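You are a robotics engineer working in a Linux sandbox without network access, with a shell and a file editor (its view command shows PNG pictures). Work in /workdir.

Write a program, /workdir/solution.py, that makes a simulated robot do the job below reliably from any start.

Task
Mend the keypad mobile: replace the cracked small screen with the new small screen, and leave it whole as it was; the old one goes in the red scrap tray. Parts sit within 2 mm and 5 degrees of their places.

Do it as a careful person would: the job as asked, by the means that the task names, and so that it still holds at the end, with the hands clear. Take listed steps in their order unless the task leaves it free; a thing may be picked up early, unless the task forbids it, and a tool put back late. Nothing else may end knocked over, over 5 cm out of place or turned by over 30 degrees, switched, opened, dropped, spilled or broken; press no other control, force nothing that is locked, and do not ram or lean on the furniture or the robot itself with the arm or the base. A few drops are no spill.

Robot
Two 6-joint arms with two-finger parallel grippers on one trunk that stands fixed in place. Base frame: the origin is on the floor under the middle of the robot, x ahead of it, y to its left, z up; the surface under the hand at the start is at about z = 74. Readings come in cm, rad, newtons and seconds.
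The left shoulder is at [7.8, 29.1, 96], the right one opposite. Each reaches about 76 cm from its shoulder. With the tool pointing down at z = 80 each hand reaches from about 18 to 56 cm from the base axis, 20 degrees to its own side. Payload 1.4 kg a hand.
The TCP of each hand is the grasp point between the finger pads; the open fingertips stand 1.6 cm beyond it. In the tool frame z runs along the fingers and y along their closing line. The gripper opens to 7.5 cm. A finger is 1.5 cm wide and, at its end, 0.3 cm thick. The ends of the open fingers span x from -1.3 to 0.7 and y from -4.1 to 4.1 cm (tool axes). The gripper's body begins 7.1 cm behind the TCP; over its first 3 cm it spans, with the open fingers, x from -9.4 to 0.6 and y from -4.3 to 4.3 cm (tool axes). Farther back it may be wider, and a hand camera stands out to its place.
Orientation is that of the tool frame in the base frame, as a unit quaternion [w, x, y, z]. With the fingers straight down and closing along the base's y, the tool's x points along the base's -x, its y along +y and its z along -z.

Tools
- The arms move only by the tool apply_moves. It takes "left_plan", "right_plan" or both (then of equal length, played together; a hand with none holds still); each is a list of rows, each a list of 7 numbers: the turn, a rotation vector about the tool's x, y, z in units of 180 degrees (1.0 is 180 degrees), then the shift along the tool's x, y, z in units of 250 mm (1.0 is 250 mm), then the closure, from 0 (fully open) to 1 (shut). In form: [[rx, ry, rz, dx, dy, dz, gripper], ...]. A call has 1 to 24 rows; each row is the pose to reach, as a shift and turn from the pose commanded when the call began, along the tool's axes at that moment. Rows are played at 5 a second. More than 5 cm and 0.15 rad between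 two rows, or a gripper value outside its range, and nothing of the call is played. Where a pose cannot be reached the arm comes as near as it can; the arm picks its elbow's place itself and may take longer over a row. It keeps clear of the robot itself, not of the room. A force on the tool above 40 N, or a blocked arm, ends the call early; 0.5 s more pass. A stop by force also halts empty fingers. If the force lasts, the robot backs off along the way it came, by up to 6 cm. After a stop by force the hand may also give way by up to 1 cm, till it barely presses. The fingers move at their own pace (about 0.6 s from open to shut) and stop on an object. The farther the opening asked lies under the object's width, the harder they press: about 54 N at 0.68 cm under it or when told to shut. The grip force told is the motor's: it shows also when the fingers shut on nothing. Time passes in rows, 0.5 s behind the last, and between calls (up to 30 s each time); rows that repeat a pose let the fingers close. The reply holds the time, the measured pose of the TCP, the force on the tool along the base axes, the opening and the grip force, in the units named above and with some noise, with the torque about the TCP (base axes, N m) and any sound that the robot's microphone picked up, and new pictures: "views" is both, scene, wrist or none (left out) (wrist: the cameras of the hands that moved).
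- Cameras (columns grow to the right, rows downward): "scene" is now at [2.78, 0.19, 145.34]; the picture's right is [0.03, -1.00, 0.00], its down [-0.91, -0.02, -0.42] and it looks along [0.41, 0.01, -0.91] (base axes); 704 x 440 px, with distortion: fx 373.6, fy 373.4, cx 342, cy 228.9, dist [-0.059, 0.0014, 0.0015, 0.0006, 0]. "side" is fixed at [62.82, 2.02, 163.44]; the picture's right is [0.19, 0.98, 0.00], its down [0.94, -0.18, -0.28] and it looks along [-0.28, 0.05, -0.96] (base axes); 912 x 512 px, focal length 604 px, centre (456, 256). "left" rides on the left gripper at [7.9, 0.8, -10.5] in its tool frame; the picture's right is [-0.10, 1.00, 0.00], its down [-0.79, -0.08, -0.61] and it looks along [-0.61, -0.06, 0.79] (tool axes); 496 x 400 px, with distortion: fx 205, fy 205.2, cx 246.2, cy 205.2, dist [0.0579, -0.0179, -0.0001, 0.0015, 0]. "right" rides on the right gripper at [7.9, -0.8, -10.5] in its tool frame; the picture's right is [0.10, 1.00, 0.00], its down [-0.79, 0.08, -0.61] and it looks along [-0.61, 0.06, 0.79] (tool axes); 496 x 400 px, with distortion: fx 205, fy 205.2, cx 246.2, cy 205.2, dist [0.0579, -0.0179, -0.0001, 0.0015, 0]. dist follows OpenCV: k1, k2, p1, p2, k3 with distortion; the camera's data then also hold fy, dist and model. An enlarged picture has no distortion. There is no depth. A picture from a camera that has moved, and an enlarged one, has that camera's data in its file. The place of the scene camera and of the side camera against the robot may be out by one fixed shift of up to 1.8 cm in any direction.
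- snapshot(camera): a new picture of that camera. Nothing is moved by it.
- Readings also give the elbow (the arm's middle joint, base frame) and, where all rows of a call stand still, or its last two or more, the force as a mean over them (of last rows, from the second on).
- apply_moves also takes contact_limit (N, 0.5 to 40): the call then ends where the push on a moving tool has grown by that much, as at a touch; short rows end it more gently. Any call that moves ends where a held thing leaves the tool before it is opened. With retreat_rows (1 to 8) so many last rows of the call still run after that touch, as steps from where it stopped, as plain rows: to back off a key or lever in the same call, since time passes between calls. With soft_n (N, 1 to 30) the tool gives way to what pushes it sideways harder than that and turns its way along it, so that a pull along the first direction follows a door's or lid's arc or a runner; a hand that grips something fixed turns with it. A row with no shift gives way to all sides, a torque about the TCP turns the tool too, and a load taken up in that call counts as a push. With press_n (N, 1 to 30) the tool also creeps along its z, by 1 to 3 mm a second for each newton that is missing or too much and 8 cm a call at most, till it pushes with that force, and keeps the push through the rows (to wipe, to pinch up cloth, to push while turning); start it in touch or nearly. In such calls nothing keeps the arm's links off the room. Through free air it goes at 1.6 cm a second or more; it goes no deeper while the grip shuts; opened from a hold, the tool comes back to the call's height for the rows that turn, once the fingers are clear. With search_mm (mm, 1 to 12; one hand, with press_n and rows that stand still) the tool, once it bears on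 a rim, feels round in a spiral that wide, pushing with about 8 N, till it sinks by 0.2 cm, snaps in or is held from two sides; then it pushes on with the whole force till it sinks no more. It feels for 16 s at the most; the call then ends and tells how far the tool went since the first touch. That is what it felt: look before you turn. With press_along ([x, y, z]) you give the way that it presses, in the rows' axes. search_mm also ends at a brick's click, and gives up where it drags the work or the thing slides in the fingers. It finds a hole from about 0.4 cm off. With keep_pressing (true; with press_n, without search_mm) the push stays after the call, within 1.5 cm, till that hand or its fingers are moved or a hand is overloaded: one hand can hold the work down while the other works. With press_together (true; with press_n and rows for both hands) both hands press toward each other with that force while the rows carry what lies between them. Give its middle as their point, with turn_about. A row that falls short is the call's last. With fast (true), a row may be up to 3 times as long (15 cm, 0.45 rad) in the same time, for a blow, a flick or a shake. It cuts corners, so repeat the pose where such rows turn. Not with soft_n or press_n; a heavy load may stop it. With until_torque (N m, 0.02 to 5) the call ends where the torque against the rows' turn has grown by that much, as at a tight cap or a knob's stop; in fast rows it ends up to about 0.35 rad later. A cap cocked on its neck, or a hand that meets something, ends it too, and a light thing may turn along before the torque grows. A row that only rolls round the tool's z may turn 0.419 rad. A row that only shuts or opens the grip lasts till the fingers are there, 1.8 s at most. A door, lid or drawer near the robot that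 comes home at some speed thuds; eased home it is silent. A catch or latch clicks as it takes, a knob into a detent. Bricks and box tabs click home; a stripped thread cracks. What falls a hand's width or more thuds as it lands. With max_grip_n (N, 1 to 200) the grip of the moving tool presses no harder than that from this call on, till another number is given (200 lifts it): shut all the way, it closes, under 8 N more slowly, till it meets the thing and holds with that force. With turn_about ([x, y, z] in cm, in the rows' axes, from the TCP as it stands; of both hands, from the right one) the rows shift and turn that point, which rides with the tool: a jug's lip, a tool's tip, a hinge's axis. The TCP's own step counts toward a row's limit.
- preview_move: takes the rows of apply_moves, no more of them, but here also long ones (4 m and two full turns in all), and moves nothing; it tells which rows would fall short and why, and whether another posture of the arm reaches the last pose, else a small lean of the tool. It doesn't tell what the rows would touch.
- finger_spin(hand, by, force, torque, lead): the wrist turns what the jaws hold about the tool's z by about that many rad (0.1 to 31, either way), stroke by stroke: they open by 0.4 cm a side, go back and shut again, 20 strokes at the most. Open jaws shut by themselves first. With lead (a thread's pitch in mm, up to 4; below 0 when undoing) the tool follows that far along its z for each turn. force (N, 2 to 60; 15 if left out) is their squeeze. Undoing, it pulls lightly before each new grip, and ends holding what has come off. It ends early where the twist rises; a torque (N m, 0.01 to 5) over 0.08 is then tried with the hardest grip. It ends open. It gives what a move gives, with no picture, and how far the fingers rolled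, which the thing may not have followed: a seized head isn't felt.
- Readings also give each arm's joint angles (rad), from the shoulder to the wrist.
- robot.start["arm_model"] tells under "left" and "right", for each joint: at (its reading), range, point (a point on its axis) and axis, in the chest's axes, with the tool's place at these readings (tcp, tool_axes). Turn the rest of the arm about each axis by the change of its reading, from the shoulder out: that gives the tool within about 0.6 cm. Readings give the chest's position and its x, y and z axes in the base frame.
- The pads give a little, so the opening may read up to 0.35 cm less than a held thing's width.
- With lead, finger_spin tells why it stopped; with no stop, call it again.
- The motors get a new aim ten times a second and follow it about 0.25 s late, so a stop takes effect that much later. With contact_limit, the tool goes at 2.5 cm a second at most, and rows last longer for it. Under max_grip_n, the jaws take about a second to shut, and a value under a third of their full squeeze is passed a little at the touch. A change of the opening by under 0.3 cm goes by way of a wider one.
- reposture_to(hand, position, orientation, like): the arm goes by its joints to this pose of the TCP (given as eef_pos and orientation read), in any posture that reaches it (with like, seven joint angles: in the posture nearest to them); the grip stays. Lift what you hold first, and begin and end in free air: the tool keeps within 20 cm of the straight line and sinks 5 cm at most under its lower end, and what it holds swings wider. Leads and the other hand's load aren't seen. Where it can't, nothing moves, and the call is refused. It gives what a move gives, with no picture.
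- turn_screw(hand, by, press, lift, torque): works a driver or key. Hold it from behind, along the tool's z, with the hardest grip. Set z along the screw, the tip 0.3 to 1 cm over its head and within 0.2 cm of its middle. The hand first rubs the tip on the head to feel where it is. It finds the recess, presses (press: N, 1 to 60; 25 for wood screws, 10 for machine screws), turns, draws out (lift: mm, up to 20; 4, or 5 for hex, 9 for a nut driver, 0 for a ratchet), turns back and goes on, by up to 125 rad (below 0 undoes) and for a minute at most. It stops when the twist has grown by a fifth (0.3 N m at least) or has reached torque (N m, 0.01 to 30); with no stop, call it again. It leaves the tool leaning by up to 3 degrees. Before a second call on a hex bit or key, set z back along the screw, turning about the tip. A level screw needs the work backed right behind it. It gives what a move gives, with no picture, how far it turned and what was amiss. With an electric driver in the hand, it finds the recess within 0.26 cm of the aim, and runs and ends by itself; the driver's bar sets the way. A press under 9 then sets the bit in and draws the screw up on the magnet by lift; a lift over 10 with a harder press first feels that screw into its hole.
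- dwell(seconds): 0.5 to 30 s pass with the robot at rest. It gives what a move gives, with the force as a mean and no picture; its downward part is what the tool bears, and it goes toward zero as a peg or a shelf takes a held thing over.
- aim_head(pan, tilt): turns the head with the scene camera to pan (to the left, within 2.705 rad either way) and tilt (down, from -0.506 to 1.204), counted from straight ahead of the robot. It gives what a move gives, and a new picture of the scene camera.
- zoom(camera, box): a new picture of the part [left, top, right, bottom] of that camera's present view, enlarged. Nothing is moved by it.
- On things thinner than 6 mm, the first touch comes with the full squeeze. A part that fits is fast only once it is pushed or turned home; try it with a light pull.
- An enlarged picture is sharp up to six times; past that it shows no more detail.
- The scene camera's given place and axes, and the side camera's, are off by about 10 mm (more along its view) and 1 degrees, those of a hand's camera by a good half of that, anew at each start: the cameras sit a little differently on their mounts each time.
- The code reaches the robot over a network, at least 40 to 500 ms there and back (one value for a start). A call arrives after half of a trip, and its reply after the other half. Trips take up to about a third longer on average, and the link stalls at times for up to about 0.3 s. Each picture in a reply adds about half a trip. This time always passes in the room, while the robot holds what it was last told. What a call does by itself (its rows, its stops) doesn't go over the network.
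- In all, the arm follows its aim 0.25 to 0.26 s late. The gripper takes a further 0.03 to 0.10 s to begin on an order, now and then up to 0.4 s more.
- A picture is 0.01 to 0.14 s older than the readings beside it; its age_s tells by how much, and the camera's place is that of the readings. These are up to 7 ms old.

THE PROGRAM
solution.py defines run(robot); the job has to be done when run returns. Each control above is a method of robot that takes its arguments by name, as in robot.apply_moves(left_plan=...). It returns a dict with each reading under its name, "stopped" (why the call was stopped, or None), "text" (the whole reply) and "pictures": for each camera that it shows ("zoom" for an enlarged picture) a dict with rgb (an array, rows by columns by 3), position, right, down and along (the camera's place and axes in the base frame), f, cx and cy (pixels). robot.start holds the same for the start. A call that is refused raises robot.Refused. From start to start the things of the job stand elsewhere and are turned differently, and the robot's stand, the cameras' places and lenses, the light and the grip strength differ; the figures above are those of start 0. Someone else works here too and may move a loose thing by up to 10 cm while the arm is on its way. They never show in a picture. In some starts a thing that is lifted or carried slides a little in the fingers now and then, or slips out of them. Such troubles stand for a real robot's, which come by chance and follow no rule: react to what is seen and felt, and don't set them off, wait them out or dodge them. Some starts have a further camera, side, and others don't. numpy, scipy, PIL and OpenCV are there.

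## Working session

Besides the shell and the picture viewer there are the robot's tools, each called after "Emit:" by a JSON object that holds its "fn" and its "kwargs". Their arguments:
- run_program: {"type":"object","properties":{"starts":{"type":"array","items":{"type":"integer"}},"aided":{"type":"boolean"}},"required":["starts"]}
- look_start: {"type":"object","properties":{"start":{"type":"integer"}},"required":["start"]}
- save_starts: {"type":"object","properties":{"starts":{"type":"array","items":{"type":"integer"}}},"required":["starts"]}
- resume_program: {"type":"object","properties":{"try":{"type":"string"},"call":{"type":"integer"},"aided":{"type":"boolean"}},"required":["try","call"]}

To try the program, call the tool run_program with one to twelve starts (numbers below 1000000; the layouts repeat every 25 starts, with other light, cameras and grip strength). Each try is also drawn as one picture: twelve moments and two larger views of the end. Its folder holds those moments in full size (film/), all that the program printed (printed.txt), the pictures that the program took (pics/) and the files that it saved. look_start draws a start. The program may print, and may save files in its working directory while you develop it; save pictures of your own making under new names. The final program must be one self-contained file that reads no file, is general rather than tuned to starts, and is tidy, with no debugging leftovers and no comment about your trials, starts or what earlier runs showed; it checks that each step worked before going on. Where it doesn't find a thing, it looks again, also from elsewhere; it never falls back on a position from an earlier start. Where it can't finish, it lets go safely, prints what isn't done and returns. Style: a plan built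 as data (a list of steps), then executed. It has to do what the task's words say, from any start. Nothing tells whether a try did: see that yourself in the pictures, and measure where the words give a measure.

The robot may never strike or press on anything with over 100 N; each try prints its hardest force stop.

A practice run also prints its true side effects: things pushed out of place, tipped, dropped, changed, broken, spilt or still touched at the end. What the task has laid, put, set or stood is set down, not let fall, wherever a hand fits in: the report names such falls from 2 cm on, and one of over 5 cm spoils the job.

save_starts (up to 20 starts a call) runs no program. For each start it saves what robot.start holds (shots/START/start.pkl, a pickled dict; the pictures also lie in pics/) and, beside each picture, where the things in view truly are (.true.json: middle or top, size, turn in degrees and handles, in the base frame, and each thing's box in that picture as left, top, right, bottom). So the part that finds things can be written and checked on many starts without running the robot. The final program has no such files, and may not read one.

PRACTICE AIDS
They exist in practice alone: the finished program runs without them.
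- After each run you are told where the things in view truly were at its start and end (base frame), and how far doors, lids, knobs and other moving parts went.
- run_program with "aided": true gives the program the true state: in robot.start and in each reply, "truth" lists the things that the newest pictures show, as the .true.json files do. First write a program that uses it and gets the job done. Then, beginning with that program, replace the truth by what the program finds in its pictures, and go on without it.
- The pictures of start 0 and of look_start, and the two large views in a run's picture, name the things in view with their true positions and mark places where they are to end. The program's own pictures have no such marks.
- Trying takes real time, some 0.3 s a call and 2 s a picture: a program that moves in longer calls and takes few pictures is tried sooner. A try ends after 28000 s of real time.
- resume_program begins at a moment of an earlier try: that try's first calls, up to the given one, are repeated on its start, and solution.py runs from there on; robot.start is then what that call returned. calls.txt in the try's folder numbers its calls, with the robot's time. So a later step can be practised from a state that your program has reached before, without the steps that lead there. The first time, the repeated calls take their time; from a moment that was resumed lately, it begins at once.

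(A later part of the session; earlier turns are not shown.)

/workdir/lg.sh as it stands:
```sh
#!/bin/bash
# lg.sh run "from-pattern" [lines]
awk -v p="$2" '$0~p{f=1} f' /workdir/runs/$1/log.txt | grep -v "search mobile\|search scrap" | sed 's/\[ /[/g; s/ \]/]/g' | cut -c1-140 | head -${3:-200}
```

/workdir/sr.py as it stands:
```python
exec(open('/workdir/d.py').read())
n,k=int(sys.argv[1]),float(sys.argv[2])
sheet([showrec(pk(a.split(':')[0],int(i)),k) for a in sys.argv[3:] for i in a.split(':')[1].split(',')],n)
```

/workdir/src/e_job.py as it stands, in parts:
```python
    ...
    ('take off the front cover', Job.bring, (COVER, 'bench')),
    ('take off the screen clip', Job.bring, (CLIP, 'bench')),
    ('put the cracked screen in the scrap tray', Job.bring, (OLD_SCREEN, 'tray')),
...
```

```bash
cd /workdir && for s in 416 420 421 423 417; do echo "--- $s"; grep -E "pushed|heard|TROUBLE|seated|====.*(put|click)|held|^grip|tray |spurious" runs/029_start$s/log.txt | awk '/put the cracked/{f=1} /click on the front/{f=0} f' | sed 's/\[ /[/g; s/ \]/]/g; s/screen clip/clip/' | cut -c1-100 | awk '/^pushed/{sub("pushed ","");printf "%s | ",$0; next} {print}' ; done | grep -v "search\|cracked"
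```

```text
--- 416
#45 tray 0.92 [0.28 0.13 0.24 0.29 -0.86 -0.3]
#48 tray 0.93 [-0.07 0.02 0.11 0.45 -0.79 0.12]
==== put in the new screen
grip new screen left (0, 0) -14 True
#56 #57 held new screen 0.97 0.77 0.77 [-0.06 -0.02 0.03 -0.92 -0.21 -0.13]
#58 #59 held new screen 0.96 0.82 0.83 [0. -0. 0. -0.11 -0.05 -0.05]
0.15 [0.06 -0.12 0.08] | #64 seated new screen 0.97 [-0.02 0.03 -0.06 0.17 0.14 0.12]
==== click on the clip
grip clip left (0, 0) 0 True
#70 #71 held clip 0.88 0.57 0.57 [0.01 0.01 0.05 -0.29 0.25 0.08]
#72 #73 held clip 0.86 0.61 0.57 [0.01 0. -0.02 -0.03 0.14 -0.14]
TROUBLE stopped in row 12 (left hand): the held thing left the tool; the commanded pose is now the m
grip clip left (0, 0) 0 True
grip clip left (0, 0) 0 True
#88 seated clip 0.85 [-0.02 -0.04 0.09 -0.24 -0.39 -0.94]
#90 seated clip 0.84 [-0.02 -0.03 0.09 -0.25 -0.29 -0.95]
#91 #92 held clip 0.78 0.58 0.51 [0.1 -0.07 -0.04 -0.67 -0.86 -1.12]
#93 #94 held clip 0.8 0.56 0.5 [-0.04 -0. 0.06 0.09 0.31 0.3]
0.35 [0.06 -0.04 -0.02] | 0.7 [0.02 -0.06 -0.04] | 1.4 [-0.02 -0.1 -0.06] | #98 #99 held clip 0.85 0.61 0.58 [0.03 0.01 -0.04 -0.09 -0.34 -0.05]
0.35 [0.11 -0.04 -0.05] | 0.7 [0.06 -0.07 -0.07] | 1.4 [0.04 -0.07 -0.12] | #103 #104 held clip 0.8 0.6 0.59 [0.03 -0. -0.05 -0.39 -0.33 -0.24]
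0.35 [0.09 0.01 -0.11] | 0.7 [0.05 -0.03 -0.12] | 1.4 [-0. -0.08 -0.14] | #108 #109 held clip 0.83 0.6 0.53 [-0. -0.01 0.01 -0.19 0.05 -0.03]
0.35 [0.11 0. -0.09] | 0.7 [0.09 -0.02 -0.1] | 1.4 [0.01 -0.02 -0.15] | TROUBLE the clip does not go home
grip clip left (0, 0) 0 True
grip clip left (0, 0) 0 True
#124 #125 held clip 0.84 0.54 0.54 [-0.04 -0.07 0.11 0.23 0.58 0.3]
#126 #127 held clip 0.92 0.62 0.62 [-0.03 0. 0.04 0.39 0.44 0.15]
0.35 [-0.02 -0.04 -0.] | heard snap
0.7 [-0.09 -0.04 -0.04] | #132 seated clip 0.92 [-0.02 -0. 0.02 -0.07 0.03 -0.16]
--- 420
#45 tray 0.93 [0.03 0.29 0.03 0.09 -0.18 -0.74]
#48 tray 0.91 [-0.17 -0.3 0.17 0.19 -0.43 -0.15]
==== put in the new screen
grip new screen left (0, 0) 0 True
#56 #57 held new screen 0.98 0.79 0.79 [0.06 0.03 0.08 3.25 -0.01 0.04]
#58 #59 held new screen 0.94 0.77 0.77 [-0.01 0.01 0.02 0.38 0.03 0.02]
0.15 [0.02 -0.02 0.24] | 0.35 [0.01 -0.02 0.23] | #64 seated new screen 0.98 [0.04 -0.02 -0.02 0.06 0.18 -0.09]
==== click on the clip
grip clip left (0, 0) 0 True
#70 #71 held clip 0.88 0.57 0.57 [0.05 0.02 0.14 -0.38 0.38 -0.15]
#72 #73 held clip 0.91 0.63 0.62 [-0.03 0. 0.02 0.66 0.29 0.02]
0.35 [0.05 -0.03 0.06] | 0.7 [-0. -0.04 0.02] | 1.4 [-0.05 -0.03 -0.04] | #77 #78 held clip 0.74 0.57 0.6 [-0.04 0. 0.03 0.52 0.01 0.23]
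0.35 [-0.04 0.01 0.01] | 0.7 [0.02 0.02 -0.] | heard snap
1.4 [-0.05 0.02 -0.04] | heard pop
#83 seated clip 0.95 [-0. 0.03 -0.01 -0.04 -0.07 -0.38]
TROUBLE the clip does not sit right
grip clip left (0, 0) 0 True
grip clip left (0, 0) 0 True
#96 seated clip 0.95 [-0. 0.03 -0.01 0.01 -0.02 -0.43]
#98 seated clip 0.95 [-0.01 0.04 -0. 0.09 0.09 -0.47]
#99 #100 held clip 0.85 0.64 0.46 [0.13 -0.04 -0.1 0.71 -0.57 0.08]
#101 #102 held clip 0.78 0.58 0.57 [0.03 -0.02 -0.04 -0.18 -0.33 -0.01]
heard snap
0.35 [0.05 -0.04 -0.14] | #107 seated clip 0.94 [-0.01 -0. 0. -0.01 -0.2 -0.38]
--- 421
#104 tray 0.91 [0.22 0.04 -0.07 0.66 0.16 -2.37]
#107 tray 0.96 [-0.05 0.07 0.04 0.45 0.07 0.15]
==== put in the new screen
grip new screen right (0, 0) 14 True
#115 #116 held new screen 0.99 0.74 0.75 [-0.09 0.04 -0.01 -0.47 -0.22 0.23]
#117 #118 held new screen 0.87 0.62 0.62 [-0.01 -0. 0. -0.05 0.04 0.04]
0.15 [0.01 0.02 0.05] | #123 seated new screen 0.82 [0.06 -0.02 -0.04 -0.21 -0.66 -0.06]
==== click on the clip
grip clip right (0, 0) 14 True
#129 #130 held clip 0.77 0.52 0.53 [-0.04 0.07 0.11 0.5 -0.17 0.28]
#131 #132 held clip 0.82 0.56 0.54 [0.06 -0.01 -0.06 -0.07 -0.18 -0.07]
0.35 [0.13 0.02 -0.12] | 0.7 [0.15 0.05 -0.12] | 1.4 [0.16 0.11 -0.18] | #136 #137 held clip 0.77 0.54 0.52 [-0.04 0. 0.04 0.02 -0.03 0.09]
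0.35 [0.1 0.02 -0.05] | 0.7 [0.1 0.05 -0.06] | 1.4 [0.06 0.11 -0.13] | #141 #142 held clip 0.77 0.55 0.55 [0.04 -0.02 -0.05 0.63 -0.09 0.61]
0.35 [0.08 -0.01 -0.13] | 0.7 [0.13 -0.03 -0.16] | 1.4 [0.13 -0.02 -0.17] | #146 #147 held clip 0.83 0.55 0.55 [0.06 0.01 -0.06 -0.23 -0.28 -0.28]
0.35 [-0.06 -0.08 0.06] | 0.7 [0.2 -0.01 -0.19] | 1.4 [0.18 0.04 -0.24] | TROUBLE the clip does not go home
grip clip right (0, 0) 14 True
grip clip right (0, 0) 14 True
#162 #163 held clip 0.84 0.52 0.52 [-0.01 0.06 0.09 -0.25 0.11 0.19]
#164 #165 held clip 0.76 0.52 0.5 [0.02 -0. -0.02 -0.4 -0.12 -0.33]
heard snap
0.35 [0.05 0.01 -0.03] | #170 seated clip 0.83 [-0.04 -0.01 0.04 -0. -0.15 0.13]
--- 423
#46 tray 0.77 [0.34 0.22 0.53 0.17 -0.53 0.04]
#49 tray 0.95 [0.26 -1.3 -0.14 0.21 -0.57 -0.81]
==== put in the new screen
grip new screen left (0, 0) 0 True
#57 #58 held new screen 1.0 0.64 0.76 [-0.03 0.08 0.15 5.35 -0.17 -0.15]
#59 #60 held new screen 0.91 0.72 0.72 [-0.01 0. 0.02 0.18 0.04 0.01]
0.15 [-0.02 -0.08 0.34] | 0.35 [0.04 -0.08 0.34] | #64 #65 held new screen 0.94 0.72 0.72 [0.01 -0. -0.01 0.01 -0.05 -0.05]
0.15 [-0.03 -0.12 0.33] | 0.35 [-0.03 -0.12 0.31] | #69 #70 held new screen 0.94 0.72 0.72 [-0.01 0. 0.01 0.04 0.09 -0.06]
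0.15 [-0. -0.02 0.33] | 0.35 [-0.03 -0.03 0.34] | #74 #75 held new screen 0.92 0.73 0.73 [0. -0. -0.01 -0.04 -0.01 -0.]
0.15 [0. -0.03 0.33] | 0.35 [0.03 -0.02 0.32] | TROUBLE the new screen does not go home
grip new screen left (0, 0) 0 True
grip new screen left (0, 0) 0 True
#90 #91 held new screen 0.99 0.76 0.76 [-0. 0.01 0.03 0.07 -0.25 -0.12]
#92 #93 held new screen 0.93 0.74 0.74 [0. 0. -0. 0. -0.06 -0.01]
0.15 [0.02 -0.02 -0.03] | #98 seated new screen 1.0 [0.06 -0.01 -0.04 0.25 0.02 0.06]
==== click on the clip
grip clip left (0, 0) 0 True
#104 #105 held clip 0.85 0.54 0.54 [-0.05 0.07 -0. -0.43 -0.1 -0.31]
#106 #107 held clip 0.81 0.55 0.54 [-0.02 -0. 0.02 0.28 0.37 0.08]
heard snap
0.35 [0.03 -0. -0.05] | #112 seated clip 0.95 [-0.01 -0. 0.01 0.1 -0.05 -0.15]
--- 417
#47 tray 0.82 [0.33 0.38 0.39 0.11 -0.81 -0.19]
#50 tray 0.0 [-1.24 2.6 0.38 0.02 -0.1 -1.17]
#51 tray 0.54 [-0.95 4.62 0.31 0.27 0.8 -1.44]
TROUBLE the scrap tray does not show in the hand's picture
==== put in the new screen
grip new screen left (0, 0) 0 True
grip new screen left (0, 0) 0 True
#70 #71 held new screen 0.86 0.7 0.77 [-0.02 0.08 0.06 2.51 -0.24 -0.67]
#72 #73 held new screen 0.92 0.73 0.73 [-0.02 0. -0.05 -0.54 -1.27 0.43]
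0.15 [0.06 -0.11 0.07] | #78 seated new screen 0.98 [0.03 -0.01 -0.07 0.19 -0.05 -0.21]
==== click on the clip
grip clip left (0, 0) 0 True
#84 #85 held clip 0.71 0.44 0.44 [0.03 -0.04 0.07 -0.13 -0.82 0.43]
#86 #87 held clip 0.89 0.56 0.47 [-0.03 0.01 -0.01 -0.12 1.03 -0.13]
heard snap
0.35 [0.04 -0.03 -0.02] | #92 seated clip 0.85 [-0.01 0. 0.02 0.2 -0.03 -0.21]
```

```bash
cd /workdir && python3 sr.py 4 0.9 029_start417:47,50,51 029_start423:46,49 029_start421:104 029_start420:54,56; grep -A12 "^#47 tray" runs/029_start417/log.txt | cut -c1-130;  ./lg.sh 029_start421 "take off the screen clip" 75 2>/dev/null | grep -v "^settle" 
```

```text
#47 tray 0.82 [ 0.33 0.38 0.39 0.11 -0.81 -0.19]
carry [ 54.06 -7.94 75.78 -19.65 -11.1 44.48]
#48 #49 held cracked screen 0.95 0.77 0.77 [0.01 0. 0.05 0.83 1.93 0.03]
touch -0.0 [0.39 1.2 1.02 0.88 0.94 0.85 0.8 ] [1.1, -0.1, 4.2]
#50 tray 0.0 [-1.24 2.6 0.38 0.02 -0.1 -1.17]
#51 tray 0.54 [-0.95 4.62 0.31 0.27 0.8 -1.44]
TROUBLE the scrap tray does not show in the hand's picture
#52 search mobile True 1 0.86 [45.98 1.34 74.14 -0.13 -0.38 45.16]
#53 search mobile True 1 0.8 [45.86 1.27 74.29 -0.31 0.25 45.07]
#54 search scrap tray True 1 0.99 [ 55.74 -8.41 73.83 -0.53 0.13 -137.08]
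#55 search scrap tray True 1 0.97 [ 55.27 -8.39 74.28 -0.42 -0.09 -137.08]
grip cracked screen right (0, 0) 14 True
mount [ 0.31 0.02 -0.09 -0.81 0.65 -0.06] 1.01
==== take off the screen clip
grip screen clip right (0, 0) 14 True
#32 #33 align 0.79 [0.14 -0.2 -0.03 -0.04 0.08 0.02]
#34 align 0.94 [0.01 -0.06 -0.03 -0.05 -0.1 0.14]
#35 seated screen clip 0.83 [-0.04 -0.01 0.04 -0.02 -0.11 -0.1]
#36 align 0.92 [-0.03 0.13 0.04 0.14 -0.05 -0.04]
#37 seated screen clip 0.81 [-0.06 -0.01 0.04 0.08 -0.06 -0.15]
shut -0.02 40.2 [-0.07 0.03 0.02] [0.06 0.01 -0.01]
lift 2.2 0.09 [-0.8, -0.8, -8.4] 3.73
heard pop
lift 3.1 3.04 [-1.2, -0.3, 0.0] 3.68
#38 #39 held screen clip 0.84 0.55 0.54 [-0.03 -0.04 0.08 -0.35 -0.55 -0.23]
carry [39. -12. 74. 0. 0. 0.01]
TROUBLE stopped in row 13 (right hand): the held thing left the tool; the commanded pose is now the measured one
grip screen clip right (0, -0.25) 0 True
mount [-0.11 -0.05 -0.16 -0.75 0.22 -0.12] 0.99
#45 #46 align 0.88 [0.28 0.06 0.07 0.2 0.26 0.16]
bias [-0.89 1.97 0.06] [-1.6 -2.2 0.19]
grip screen clip right (0, -0.25) 0 True
#47 #48 see screen clip 0.36 [0.63 0.38 0.49 4.89 -2.15 -15.35]
#49 search screen clip False 1 0.67 [42.42 -9.78 74.46 0.7 -0.6 -16.51]
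#50 search screen clip False 1 0.32 [42.32 -9.74 74.65 0.04 -0.82 164.5]
#51 search screen clip False 7 0.83 [42.48 -9.7 74.51 14.4 -5.96 -15.48]
#52 search screen clip False 1 0.8 [42.47 -9.68 74.53 -8.34 -20.61 162.92]
grip screen clip right (90, 0) 0 True
#53 #54 see screen clip 0.75 [-0.07 0.16 -0.21 1.12 0.1 0.7]
#55 see screen clip 0.69 [0.11 -0.17 0.18 -1.53 0.62 -0.1]
grip screen clip right (90, -0.25) 0 True
#56 #57 see screen clip 0.8 [0.11 -0.16 0.05 -0.13 -0.05 -0.32]
#58 see screen clip 0.56 [-0.05 0.06 0.02 -0.5 0.28 -0.]
grip screen clip right (90, 0) 0 True
#59 #60 see screen clip 0.74 [-0.09 0.16 -0.05 -0.15 0.22 0.36]
#61 see screen clip 0.58 [0.03 -0.09 0.07 -0.28 -0.02 -0.24]
grip screen clip right (90, -0.25) 0 True
#62 #63 see screen clip 0.8 [0.09 -0.15 0.06 -0.02 -0.21 -0.34]
#64 see screen clip 0.58 [-0.06 0.03 0.02 -0.42 0.41 0.16]
grip screen clip right (90, 0) 0 True
#65 #66 see screen clip 0.75 [-0.1 0.09 -0.07 0.06 0.19 0.33]
#67 see screen clip 0.6 [0.07 -0.07 0.12 -0.47 0.26 -0.33]
grip screen clip right (90, 0) 0 True
#68 #69 see screen clip 0.77 [-0.02 0.04 0.01 0.03 -0.02 -0.04]
#70 see screen clip 0.59 [0.07 -0.1 0.09 -0.68 0.37 -0.12]
grip screen clip right (90, 0) 0 True
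#71 #72 see screen clip 0.77 [-0.03 0.01 -0.02 -0.11 0.13 0.07]
grip screen clip right (90, -0.25) 0 True
#73 #74 see screen clip 0.77 [0.16 -0.1 0.08 0.34 -0.22 -0.25]
#75 see screen clip 0.56 [-0.06 -0. 0.03 -0.76 0.24 -0.14]
TROUBLE the screen clip does not stay put
grip screen clip right (0, 0) 0 True
mount [-0.19 -0.03 -0.06 -0.67 0.16 -0.11] 0.99
#81 #82 align 0.88 [-0.66 -0.24 -0.12 0.19 -0.01 0.01]
bias [-0.23 2.3 0.18] [-1.79 -2.19 0.19]
grip screen clip right (0, 0) 0 True
#83 #84 see screen clip 0.76 [0.58 0.5 -0.09 -0.81 1.7 -0.12]
grip screen clip right (0, 0) 14 True
#85 #86 see screen clip 0.81 [-0.01 0.04 -0.03 -0.72 -1.67 0.54]
#87 see screen clip 0.86 [-0.06 0.03 -0.03 0.28 0.24 0.1]
#88 see screen clip 0.81 [0.04 -0.04 0.02 0.14 -0.09 -0.05]
shut -0.08 32.8 [0.14 -0.09 0.12] [-0.13 -0. -0.08]
lift 2.2 1.61 [0.0, 0.5, -0.4] 3.67
#89 #90 held screen clip 0.75 0.48 0.47 [0.01 0.12 0. 0.6 0.11 0.13]
carry [39. -16. 74. 0. 0. -15.15]
#91 #92 held screen clip 0.83 0.56 0.53 [0.06 -0.01 -0.06 0.08 -0.41 0.02]
```

View /workdir/v/a.png

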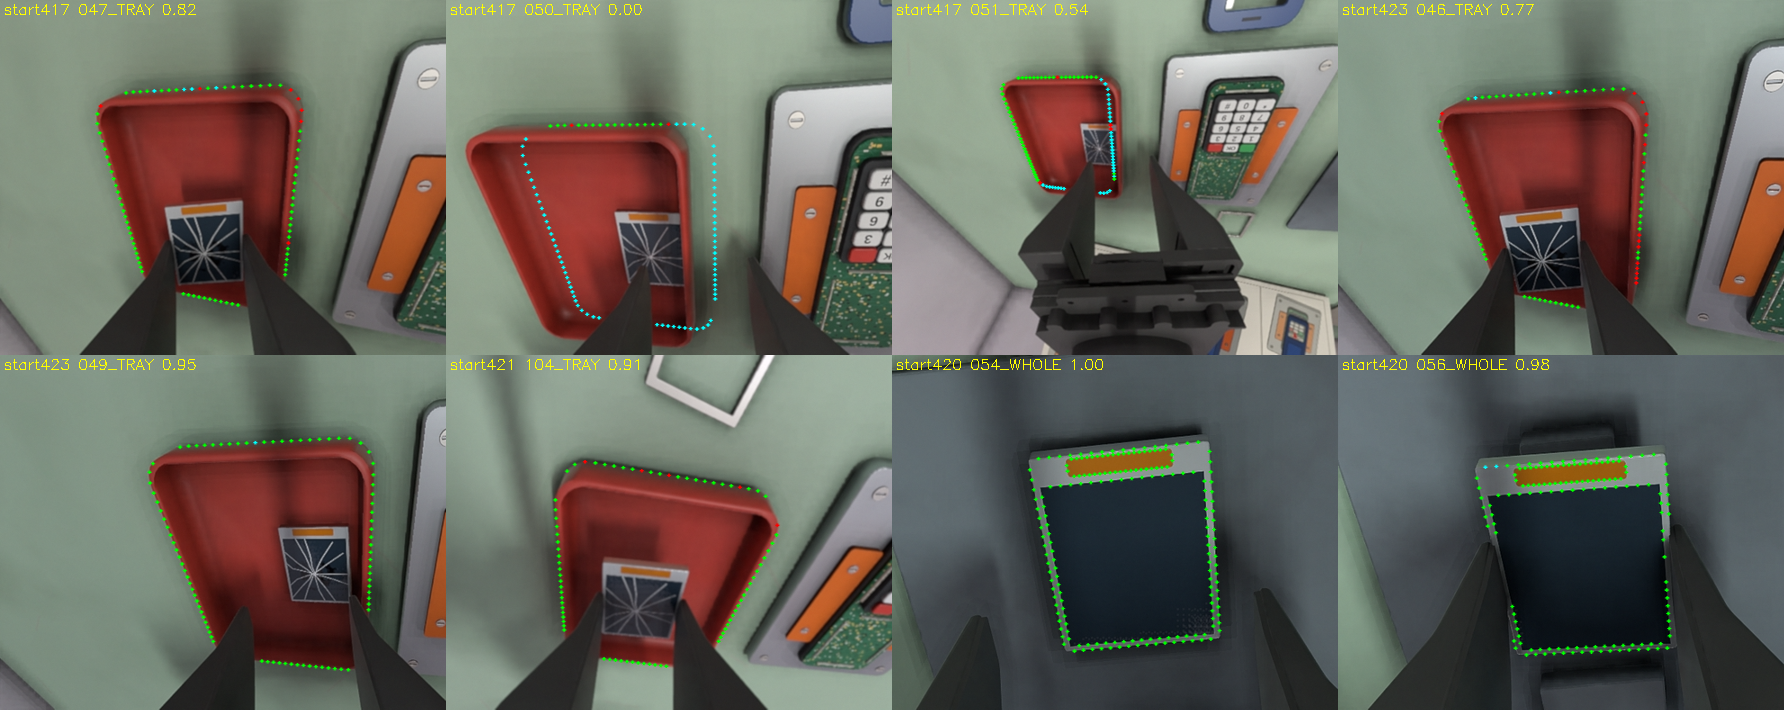

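```bash
cd /workdir && ls && wc -l src/*.py && cat src/a_geometry.py
```

```text
V.npy
arm0.py
ba1.py
ba2.py
cat.py
d.py
dev.py
drop.py
ed.py
exp.py
few.py
final_027.py
fing0.py
fing1.py
fing2.py
kin.py
lg.sh
lib0.py
lib1.py
lib2.py
logdev.py
lst.py
m1.py
make.py
mont.py
pics
reach.py
runs
shots
solution.py
sr.py
src
src_017
src_023
src_027
st.py
start0
t.py
t2.py
v
vis.py
   92 src/a_geometry.py
  239 src/b_vision.py
   92 src/c_things.py
  322 src/d_arm.py
  660 src/e_job.py
 1405 total
"""Replace the cracked screen of a keypad mobile.

The cover and the clip are taken off and laid on the bench, the cracked screen goes
into the red tray, the new one into its seat, and clip and cover are clicked back on.
Things are found by laying their outlines over the pictures: roughly with the head's
camera, then to a few tenths of a millimetre with the camera of the working hand.

Lengths are in cm, angles in degrees (joints in rad), and poses are 4 x 4 matrices.
A thing's own frame has its origin under its middle, z up and x along its length,
from the keypad's end of the mobile to the screen's.
"""
from collections import namedtuple
from dataclasses import dataclass, replace
from itertools import chain, cycle, product
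from operator import itemgetter

import cv2
import numpy as np
from numpy.linalg import inv, norm
from scipy.optimize import least_squares
from scipy.spatial.transform import Rotation


class Trouble(Exception):
    """Something did not go as it should."""


# ---------------------------------------------------------------- poses

def pose(position=(0, 0, 0), rotation=np.eye(3)):
    matrix = np.eye(4)
    matrix[:3, :3], matrix[:3, 3] = rotation, position
    return matrix


def shift(x=0, y=0, z=0):
    return pose((x, y, z))


def turn(x=0, y=0, z=0):
    """A turn by the rotation vector (x, y, z)."""
    return pose(rotation=Rotation.from_rotvec((x, y, z), degrees=True).as_matrix())


def angles(frame):
    return Rotation.from_matrix(frame[:3, :3]).as_rotvec(degrees=True)


def heading(frame):
    return np.degrees(np.arctan2(frame[1, 0], frame[0, 0]))


def tilt(frame):
    return np.degrees(np.arccos(np.clip(frame[2, 2], -1, 1)))


def levelled(frame):
    return pose(frame[:3, 3]) @ turn(z=heading(frame))


def rested(frame):
    """A pose as it was seen, made level if it nearly is."""
    return frame if tilt(frame) > 6 else levelled(frame)


def raised(frame, by):
    return shift(z=by) @ frame


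def at_height(frame, z):
    return raised(frame, z - frame[2, 3])


def apart(one, other):
    """The distance between two poses, seen from above."""
    return norm((one - other)[:2, 3])


def between(start, end, share):
    position = start[:3, 3] + share * (end[:3, 3] - start[:3, 3])
    return pose(position, start[:3, :3]) @ turn(*share * angles(inv(start) @ end))


def carried(frame, points):
    """Points given in a frame, in that frame's parent."""
    return np.asarray(points, float) @ frame[:3, :3].T + frame[:3, 3]


def box(length, width, low, high):
    return np.array(list(product((-length / 2, length / 2), (-width / 2, width / 2), (low, high))))
```

```bash
cd /workdir && cat src/b_vision.py
```

```text
# ---------------------------------------------------------------- outlines in pictures

# How the colour inside an edge differs from that outside it, as weights of R, G and B.
LIGHT = np.array([1, 1, 1]) / 3
ORANGE = np.array([1., 0, -1])
BLUE = -ORANGE
GREY = np.array([.5, -1, .5])
RED = np.array([1., -1, 0])
ANY = np.zeros(3)

# A point on an edge, its outward normal, and the bottom and top of the wall below it.
# A wall that blurs the edge where it shows has the bottom nan.
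EDGE = np.dtype([('xy', float, 2), ('normal', float, 2), ('z', float, 2), ('tint', float, 3)])


def rectangle(length, width, z, tint, centre=(0, 0), corner=.1, spacing=.2, hole=False):
    """Edge points round a rectangle with rounded corners; z is a height or (bottom, top)."""
    half = np.array([length, width]) / 2 - corner
    points = []
    for axis, sign in product((0, 1), (1, -1)):
        normal, along = sign * np.eye(2)[axis], np.eye(2)[1 - axis]
        count = round(2 * half[1 - axis] / spacing)
        points += [(half * (normal + along * ((2 * i + 1) / count - 1)), normal)
                   for i in range(count)]
    count = 4 * int(1.6 * corner / spacing)
    for i in range(count):
        angle = (i + .5) / count * 2 * np.pi
        normal = np.array([np.cos(angle), np.sin(angle)])
        points.append((half * np.sign(normal), normal))
    return np.array([(centre + xy + corner * normal, -normal if hole else normal,
                      np.broadcast_to(z, 2), tint) for xy, normal in points], EDGE)


class View:
    """A picture without distortion, and where its camera was."""

    def __init__(self, picture):
        self.rgb = picture['rgb'].astype(np.float32)
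        self.focal, self.centre = picture['f'], np.array([picture['cx'], picture['cy']])
        axes = np.array([picture['right'], picture['down'], picture['along']]).T
        self.pose = pose(picture['position'], Rotation.from_matrix(axes).as_matrix())
        self.blocked = np.zeros(self.rgb.shape[:2], np.uint8)

    @property
    def size(self):
        return np.array(self.rgb.shape[1::-1])

    def pixels(self, points):
        seen = carried(inv(self.pose), points)
        return seen[..., :2] / np.maximum(seen[..., 2:], .1) * self.focal + self.centre

    def sample(self, image, pixels, border=cv2.BORDER_REPLICATE, **options):
        pixels = pixels.astype(np.float32)
        return cv2.remap(image, pixels, None, cv2.INTER_LINEAR, borderMode=border, **options)

    def block(self, corners):
        """Leave out of account whatever lies behind a convex body."""
        hull = cv2.convexHull(self.pixels(corners).clip(-9999, 9999).astype(np.int32))
        cv2.fillConvexPoly(self.blocked, hull, 1)
        cv2.polylines(self.blocked, [hull], True, 1, 5)

    def shows(self, pixels):
        return self.sample(self.blocked, pixels, cv2.BORDER_CONSTANT, borderValue=1) == 0

    def from_above(self, frame, half, cell):
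        """The plane z = 0 of a frame, drawn square (columns x, rows y), and where it shows."""
        steps = np.arange(-half, half + 1) * cell
        grid = np.stack(np.broadcast_arrays(steps[None], steps[:, None], 0.), -1)
        pixels = self.pixels(carried(frame, grid))
        coarseness = cell * self.focal / norm(frame[:3, 3] - self.pose[:3, 3])
        smooth = cv2.GaussianBlur(self.rgb, (0, 0), max(.35 * coarseness, .3))
        return self.sample(smooth, pixels), self.shows(pixels)

    def edge_normals(self, points, tangents, outward):
        """Edge points in pixels, with the picture's outward normals and its pixels per cm."""
        pixels = self.pixels(points)
        normals = (self.pixels(points + .01 * tangents) - pixels)[:, ::-1] * (1, -1)
        normals /= norm(normals, axis=1, keepdims=True)
        scale = ((self.pixels(points + .01 * outward) - pixels) * normals).sum(1) * 100
        return pixels, normals * np.sign(scale)[:, None], np.abs(scale)

    def nearest_edges(self, pixels, normals, tints, reach):
        """Where, within reach along each normal, the colour steps, and by how much."""
        limit = np.ceil(reach.max()) + 2
        steps = np.arange(-limit, limit + .1, .5)
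        lines = pixels[:, None] + normals[:, None] * steps[:, None]
        aside = (normals[:, ::-1] * (1, -1))[:, None]
        colour = sum(self.sample(self.rgb, lines + k * aside) for k in (-1, 0, 1)) / 3
        fall = (colour[:, :-4] + colour[:, 1:-3] - colour[:, 3:-1] - colour[:, 4:]) / 2
        fall = np.where(tints.any(1)[:, None], (fall * tints[:, None]).sum(2),
                        norm(fall, axis=2) / 1.7)
        steps, before, here, after = steps[3:-3], fall[:, :-2], fall[:, 1:-1], fall[:, 2:]
        away = steps / reach[:, None]
        peaks = (here >= before) & (here > after) & (np.abs(away) <= 1)
        best = np.arange(len(pixels)), (peaks * here * np.exp(-away ** 2 / 2)).argmax(1)
        bend = np.minimum(before[best] - 2 * here[best] + after[best], -1e-6)
        offset = steps[best[1]] + peaks[best] * (before[best] - after[best]) / bend / 4
        return pixels + normals * offset[:, None], peaks[best] * here[best]


@dataclass(eq=False)
class Shape:
    edges: np.ndarray
    likeness: callable = lambda view, place: 1      # 0 to 1, for what shows within the edges
    enough: float = .72                             # the share of the edges that has to show
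    body: tuple = None                              # length, width and top of what hides low edges

    @property
    def radius(self):
        return norm(self.edges['xy'], axis=1).max()

    def surroundings(self, frame, margin):
        """Corners of the room that the thing takes up, with a margin round it."""
        length, width = 2 * (np.abs(self.edges['xy']).max(0) + margin)
        return carried(frame, box(length, width, 0, self.edges['z'][:, 1].max()))

    def silhouette(self, eye):
        """The edge points as they show from a place in the thing's frame, and which do."""
        edges = self.edges
        wall_shows = ((eye[:2] - edges['xy']) * edges['normal']).sum(1) > 0
        heights = np.where(wall_shows, *edges['z'].T)
        points, visible = np.c_[edges['xy'], np.nan_to_num(heights)], ~np.isnan(heights)
        if self.body:
            length, width, top = self.body
            for z in np.linspace(top - 1.2, top, 5):
                share = (z - points[:, 2:]) / (eye[2] - points[:, 2:])
                crossing = np.abs(points + share * (eye - points))[:, :2]
                inside = (crossing < (length / 2, width / 2)).all(1)
                visible &= ~(inside & (share[:, 0] > 0) & (points[:, 2] < top - .5))
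        return points, visible


def match(view, shape, guess, span, turns, cell):
    """Try a shape at every shift within span and at every turn; give the likeliest poses."""
    edges = shape.edges
    level = np.median(edges['z'][:, 1])
    room, radius = int(span / cell), int((shape.radius + 2) / cell)
    image, shown = view.from_above(guess @ shift(z=level), room + radius, cell)
    image = cv2.GaussianBlur(image, (0, 0), .7)
    slope = np.stack([cv2.Sobel(image, -1, 1, 0), cv2.Sobel(image, -1, 0, 1)], -1) / 8
    eye = (inv(guess) @ view.pose)[:3, 3]
    maps = {}

    def agreement(direction, tint):
        """How well each place agrees with an edge of one of 16 directions."""
        if (direction, *tint) not in maps:
            cos, sin = np.cos(direction * np.pi / 8), np.sin(direction * np.pi / 8)
            across, along = slope @ np.float32([cos, sin]), slope @ np.float32([-sin, cos])
            if tint.any():
                across, along = -across @ np.float32(tint), along @ np.float32(tint)
            else:
                across, along = norm(across, axis=2) / 1.7, norm(along, axis=2) / 1.7
            value = np.maximum(across - np.abs(along) / 2, 0) / (np.hypot(across, along) + 2)
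            value = .6 * cv2.dilate(value, np.ones((3, 3))) + .4 * value
            maps[direction, *tint] = np.where(shown, value, np.float32(.35))
        return maps[direction, *tint]

    def scores(angle):
        spin = turn(z=angle)
        points, visible = shape.silhouette(carried(spin.T, eye))
        points = carried(spin, points)
        points += (eye - points) * (level - points[:, 2:]) / (eye[2] - points[:, 2:])
        cells = (np.round(points[:, :2] / cell).astype(int) + radius).clip(0, 2 * radius)
        normals = np.degrees(np.arctan2(*edges['normal'].T[::-1])) + angle
        directions = np.round(normals / 22.5).astype(int) % 16
        return sum(agreement(direction, tint)[y:y + 2 * room + 1, x:x + 2 * room + 1]
                   for (x, y), direction, tint
                   in zip(cells[visible], directions[visible], edges['tint'][visible])
                   ) / np.float32(visible.sum())

    table = np.array([scores(angle) for angle in turns])
    best = table.max(0)
    for _ in range(4):
        x, y = cv2.minMaxLoc(best)[3]
        cv2.circle(best, (x, y), max(room // 8, 3), 0, -1)
        yield (guess @ shift((x - room) * cell, (y - room) * cell)
               @ turn(z=turns[table[:, y, x].argmax()]))


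# The share of a shape's edges that show at a place, and a merit to compare places by.
Sighting = namedtuple('Sighting', 'share place merit')


def fit(view, shape, guess, reaches, height, lean):
    """Refine a pose on the picture's edges, given how far it may be out in height and lean."""
    edges, frame = shape.edges, guess
    outward = np.c_[edges['normal'], np.zeros(len(edges))]
    stiffness = 1 / np.r_[1, 1, height, np.radians([lean, lean, 10])] ** 2
    for reach in reaches:
        points, visible = shape.silhouette((inv(frame) @ view.pose)[:3, 3])
        pixels, normals, scale = view.edge_normals(
            carried(frame, points), np.cross(outward, (0, 0, 1)) @ frame[:3, :3].T,
            outward @ frame[:3, :3].T)
        visible &= view.shows(pixels[None])[0]
        found, contrast = view.nearest_edges(pixels, normals, edges['tint'],
                                             (reach * scale).clip(2, 40))
        usable = visible & (contrast > 4)
        if usable.sum() < 15:
            return Sighting(0, frame, 0)
        for _ in range(5):
            local = inv(view.pose) @ frame
            seen = carried(local, points)
            misses = ((found - view.pixels(carried(frame, points))) * normals).sum(1)
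            push = np.c_[normals, -(normals * seen[:, :2]).sum(1) / seen[:, 2]]
            push = push * view.focal / seen[:, 2:] @ local[:3, :3]
            jacobian = np.c_[push, np.cross(points, push)]
            spread = max(2.2 * np.median(np.abs(misses[usable])), .5)
            weights = usable * np.minimum(contrast / 30, 1) / (1 + (misses / spread) ** 2) ** 2
            weighted = jacobian.T * weights / (2 * spread) ** 2
            moved = inv(guess) @ frame
            moved = np.r_[moved[:3, 3], np.radians(angles(moved))]
            step = np.linalg.solve(weighted @ jacobian + np.diag(stiffness),
                                   weighted @ misses - stiffness * moved)
            frame = frame @ shift(*step[:3]) @ turn(*np.degrees(step[3:]))
    agree = usable / (1 + (misses / np.maximum(.03 * scale, .8)) ** 4)
    view.last = dict(pixels=pixels, found=found, normals=normals, usable=usable, visible=visible, agree=agree > .5, misses=misses, contrast=contrast, soft=agree)  #DEV
    ends = np.abs(outward[:, 0]) > np.abs(outward[:, 1])
    share = min(agree[group].sum() / max(visible[group].sum(), min(.45 * group.sum(), 35))
                for group in (ends, ~ends))
    clarity = (agree * contrast / (contrast + 15)).sum() / max(visible.sum(), .45 * len(edges))
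    likeness = shape.likeness(view, frame)
    return Sighting(share * min(likeness + .3, 1), frame, clarity * (likeness + .05))


def locate(view, shape, guess, span, swing, rises=(0,), height=.5, lean=4, slants=((0, 0),)):
    """Find a shape within span and swing of a guess, trying it at some heights above that
    and at some slants."""
    ray = view.pose[:3, 3] - guess[:3, 3]
    cell = max(.05, span / 120, min(span / 12, .12), .8 * norm(ray) / view.focal)
    count = int(np.radians(swing) * shape.radius / (2.5 * cell)) + 1
    turns = np.linspace(-swing, swing, 2 * count + 1)
    reaches = np.geomspace(2.5 * cell, .05, 4)
    guesses = [pose(ray * rise / ray[2]) @ guess @ turn(*slant)
               for rise, slant in product(rises, slants)]
    starts = [start for guess in guesses for start in match(view, shape, guess, span, turns, cell)]
    return max((fit(view, shape, start, reaches, height, lean) for start in starts),
               key=lambda sighting: sighting.merit)
```

```bash
cd /workdir && cat src/c_things.py
```

```text
# ---------------------------------------------------------------- the things of the job

BENCH = 74


def clamp_edges(side):
    """One of the two orange clamps that hold the mobile, without the side that touches it."""
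    bar = rectangle(6.94, 1.6, (1.05, 1.416), ORANGE, (0, side * 3.197), .15, .3)
    screws = [rectangle(.462, .462, (1.416, 1.48), -ORANGE, (x, side * 3.308), .231, .12)
              for x in (-2.405, 2.405)]
    return np.concatenate([bar[bar['normal'][:, 1] * side > -.1], *screws])


PLATE = rectangle(13.97, 10.38, (0, 1.05), GREY, corner=.5, spacing=.7)
KEYS = [rectangle(.676, 1.026, 2.581, LIGHT, (-2.615 + .803 * row, 1.123 * column), .14, .25)
        for row, column in product(range(-2, 3), (-1, 0, 1)) if row < 2 or column == 0]
HOLDER = Shape(np.concatenate([PLATE, clamp_edges(1), clamp_edges(-1), *KEYS]),
               enough=.5, body=(11.3, 4.9, 2.5))


# The holder, the open mobile and the tray as solid blocks: length, width, top, x, y.
HOLDER_BLOCKS = [(14, 10.4, 1.05, 0, 0), (7, 8, 1.45, 0, 0), (11.2, 4.8, 1.8, 0, 0),
                 (4.3, 3.6, 2.6, -2.6, 0)]
TRAY_BLOCKS = [(12, 9.5, .4, 0, 0), (12, .6, 2.15, 0, 4.45), (12, .6, 2.15, 0, -4.45),
               (.6, 9.5, 2.15, 5.7, 0), (.6, 9.5, 2.15, -5.7, 0)]


def whole(view, place):
    """Whether the glass of a screen at this place is free of thin bright lines."""
    image, shown = view.from_above(place @ shift(.2, 0, .45), 33, .04)
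    grey = image.mean(2)
    lines = cv2.morphologyEx(grey, cv2.MORPH_TOPHAT, np.ones((7, 7))) > 8 + .15 * grey
    return (lines & shown).mean() < .08


def cracked(view, place):
    return not whole(view, place)


def steely(view, place):
    """How much of the bars of a clip at this place is of one light grey."""
    bars = np.concatenate([rectangle(4.45 + more, 3.44 + more, 0, ANY, spacing=.1)['xy']
                           for more in (-.15, 0, .15)])
    pixels = view.pixels(carried(place, np.c_[bars, np.full(len(bars), .4)]))[None]
    colours = view.sample(view.rgb, pixels)[view.shows(pixels)]
    if len(colours) < 30:
        return 0
    hues = colours / (colours.sum(1, keepdims=True) + 1)
    even = 1 / (1 + (norm(hues - np.median(hues, 0), axis=1) / .025) ** 4)
    grey = np.ptp(colours, axis=1) < .4 * colours.max(1)
    light = colours.mean(1) > .4 * np.median(view.rgb[::8, ::8].mean(2))
    return (even * grey * light).mean()


@dataclass(eq=False)
class Part:
    name: str
    shape: Shape
    size: tuple             # length, width, height
    seat: np.ndarray        # its place in the holder's frame
    tip: float              # how far above its underside the fingertips take it
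    squeeze: float          # how far under its width the fingers are told to shut
    clicks: bool
    bars: tuple = ()        # (length, width, x, y) of its pieces, if it has a large hole

    def mask(self, view, place):
        """Leave what the part hides at a place out of a view."""
        for length, width, x, y in self.bars or [(*self.size[:2], 0, 0)]:
            view.block(carried(place @ shift(x, y), box(length, width, 0, self.size[2])))


SCREEN = np.concatenate([
    rectangle(4.421, 3.402, .436, LIGHT),
    rectangle(3.71, 3.141, .45, -LIGHT, (.214, 0)),
    rectangle(.345, 1.992, .45, ORANGE, (-1.971, 0), .06, .1)])
WHOLE, CRACKED = Shape(SCREEN, whole), Shape(SCREEN, cracked)
FRAME = Shape(np.concatenate([
    rectangle(4.738, 3.751, (.372, .4), ANY, corner=.12),
    rectangle(4.159, 3.137, (.372, .4), ANY, corner=.12, hole=True)]), steely)
SHELL = Shape(np.concatenate([
    rectangle(11.2, 4.803, (np.nan, .883), BLUE, corner=.865, spacing=.3),
    rectangle(4.181, 3.582, (np.nan, .9), BLUE, (-2.614, 0), .3, .3, hole=True),
    rectangle(3.945, 3.133, (np.nan, .9), BLUE, (2.694, 0), .2, .3, hole=True)]))
TRAY = Shape(rectangle(11.95, 9.45, (.5, 2.15), RED, corner=1.2, spacing=.4), enough=.6)

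COVER = Part('front cover', SHELL, (11.2, 4.8, .9), shift(0, 0, 1.6), .22, .5, True,
             ((6.1, 4.8, 2.55, 0), (.9, 4.8, -5.15, 0), (11.2, .5, 0, 2.15), (11.2, .5, 0, -2.15)))
CLIP = Part('screen clip', FRAME, (4.75, 3.75, .4), shift(2.6, 0, 1.95), .13, .5, True)
OLD_SCREEN = Part('cracked screen', CRACKED, (4.4, 3.4, .44), shift(2.6, 0, 1.8), .22, .35, False)
NEW_SCREEN = Part('new screen', WHOLE, (4.4, 3.4, .44), shift(2.6, 0, 1.8), .2, .35, False)
```

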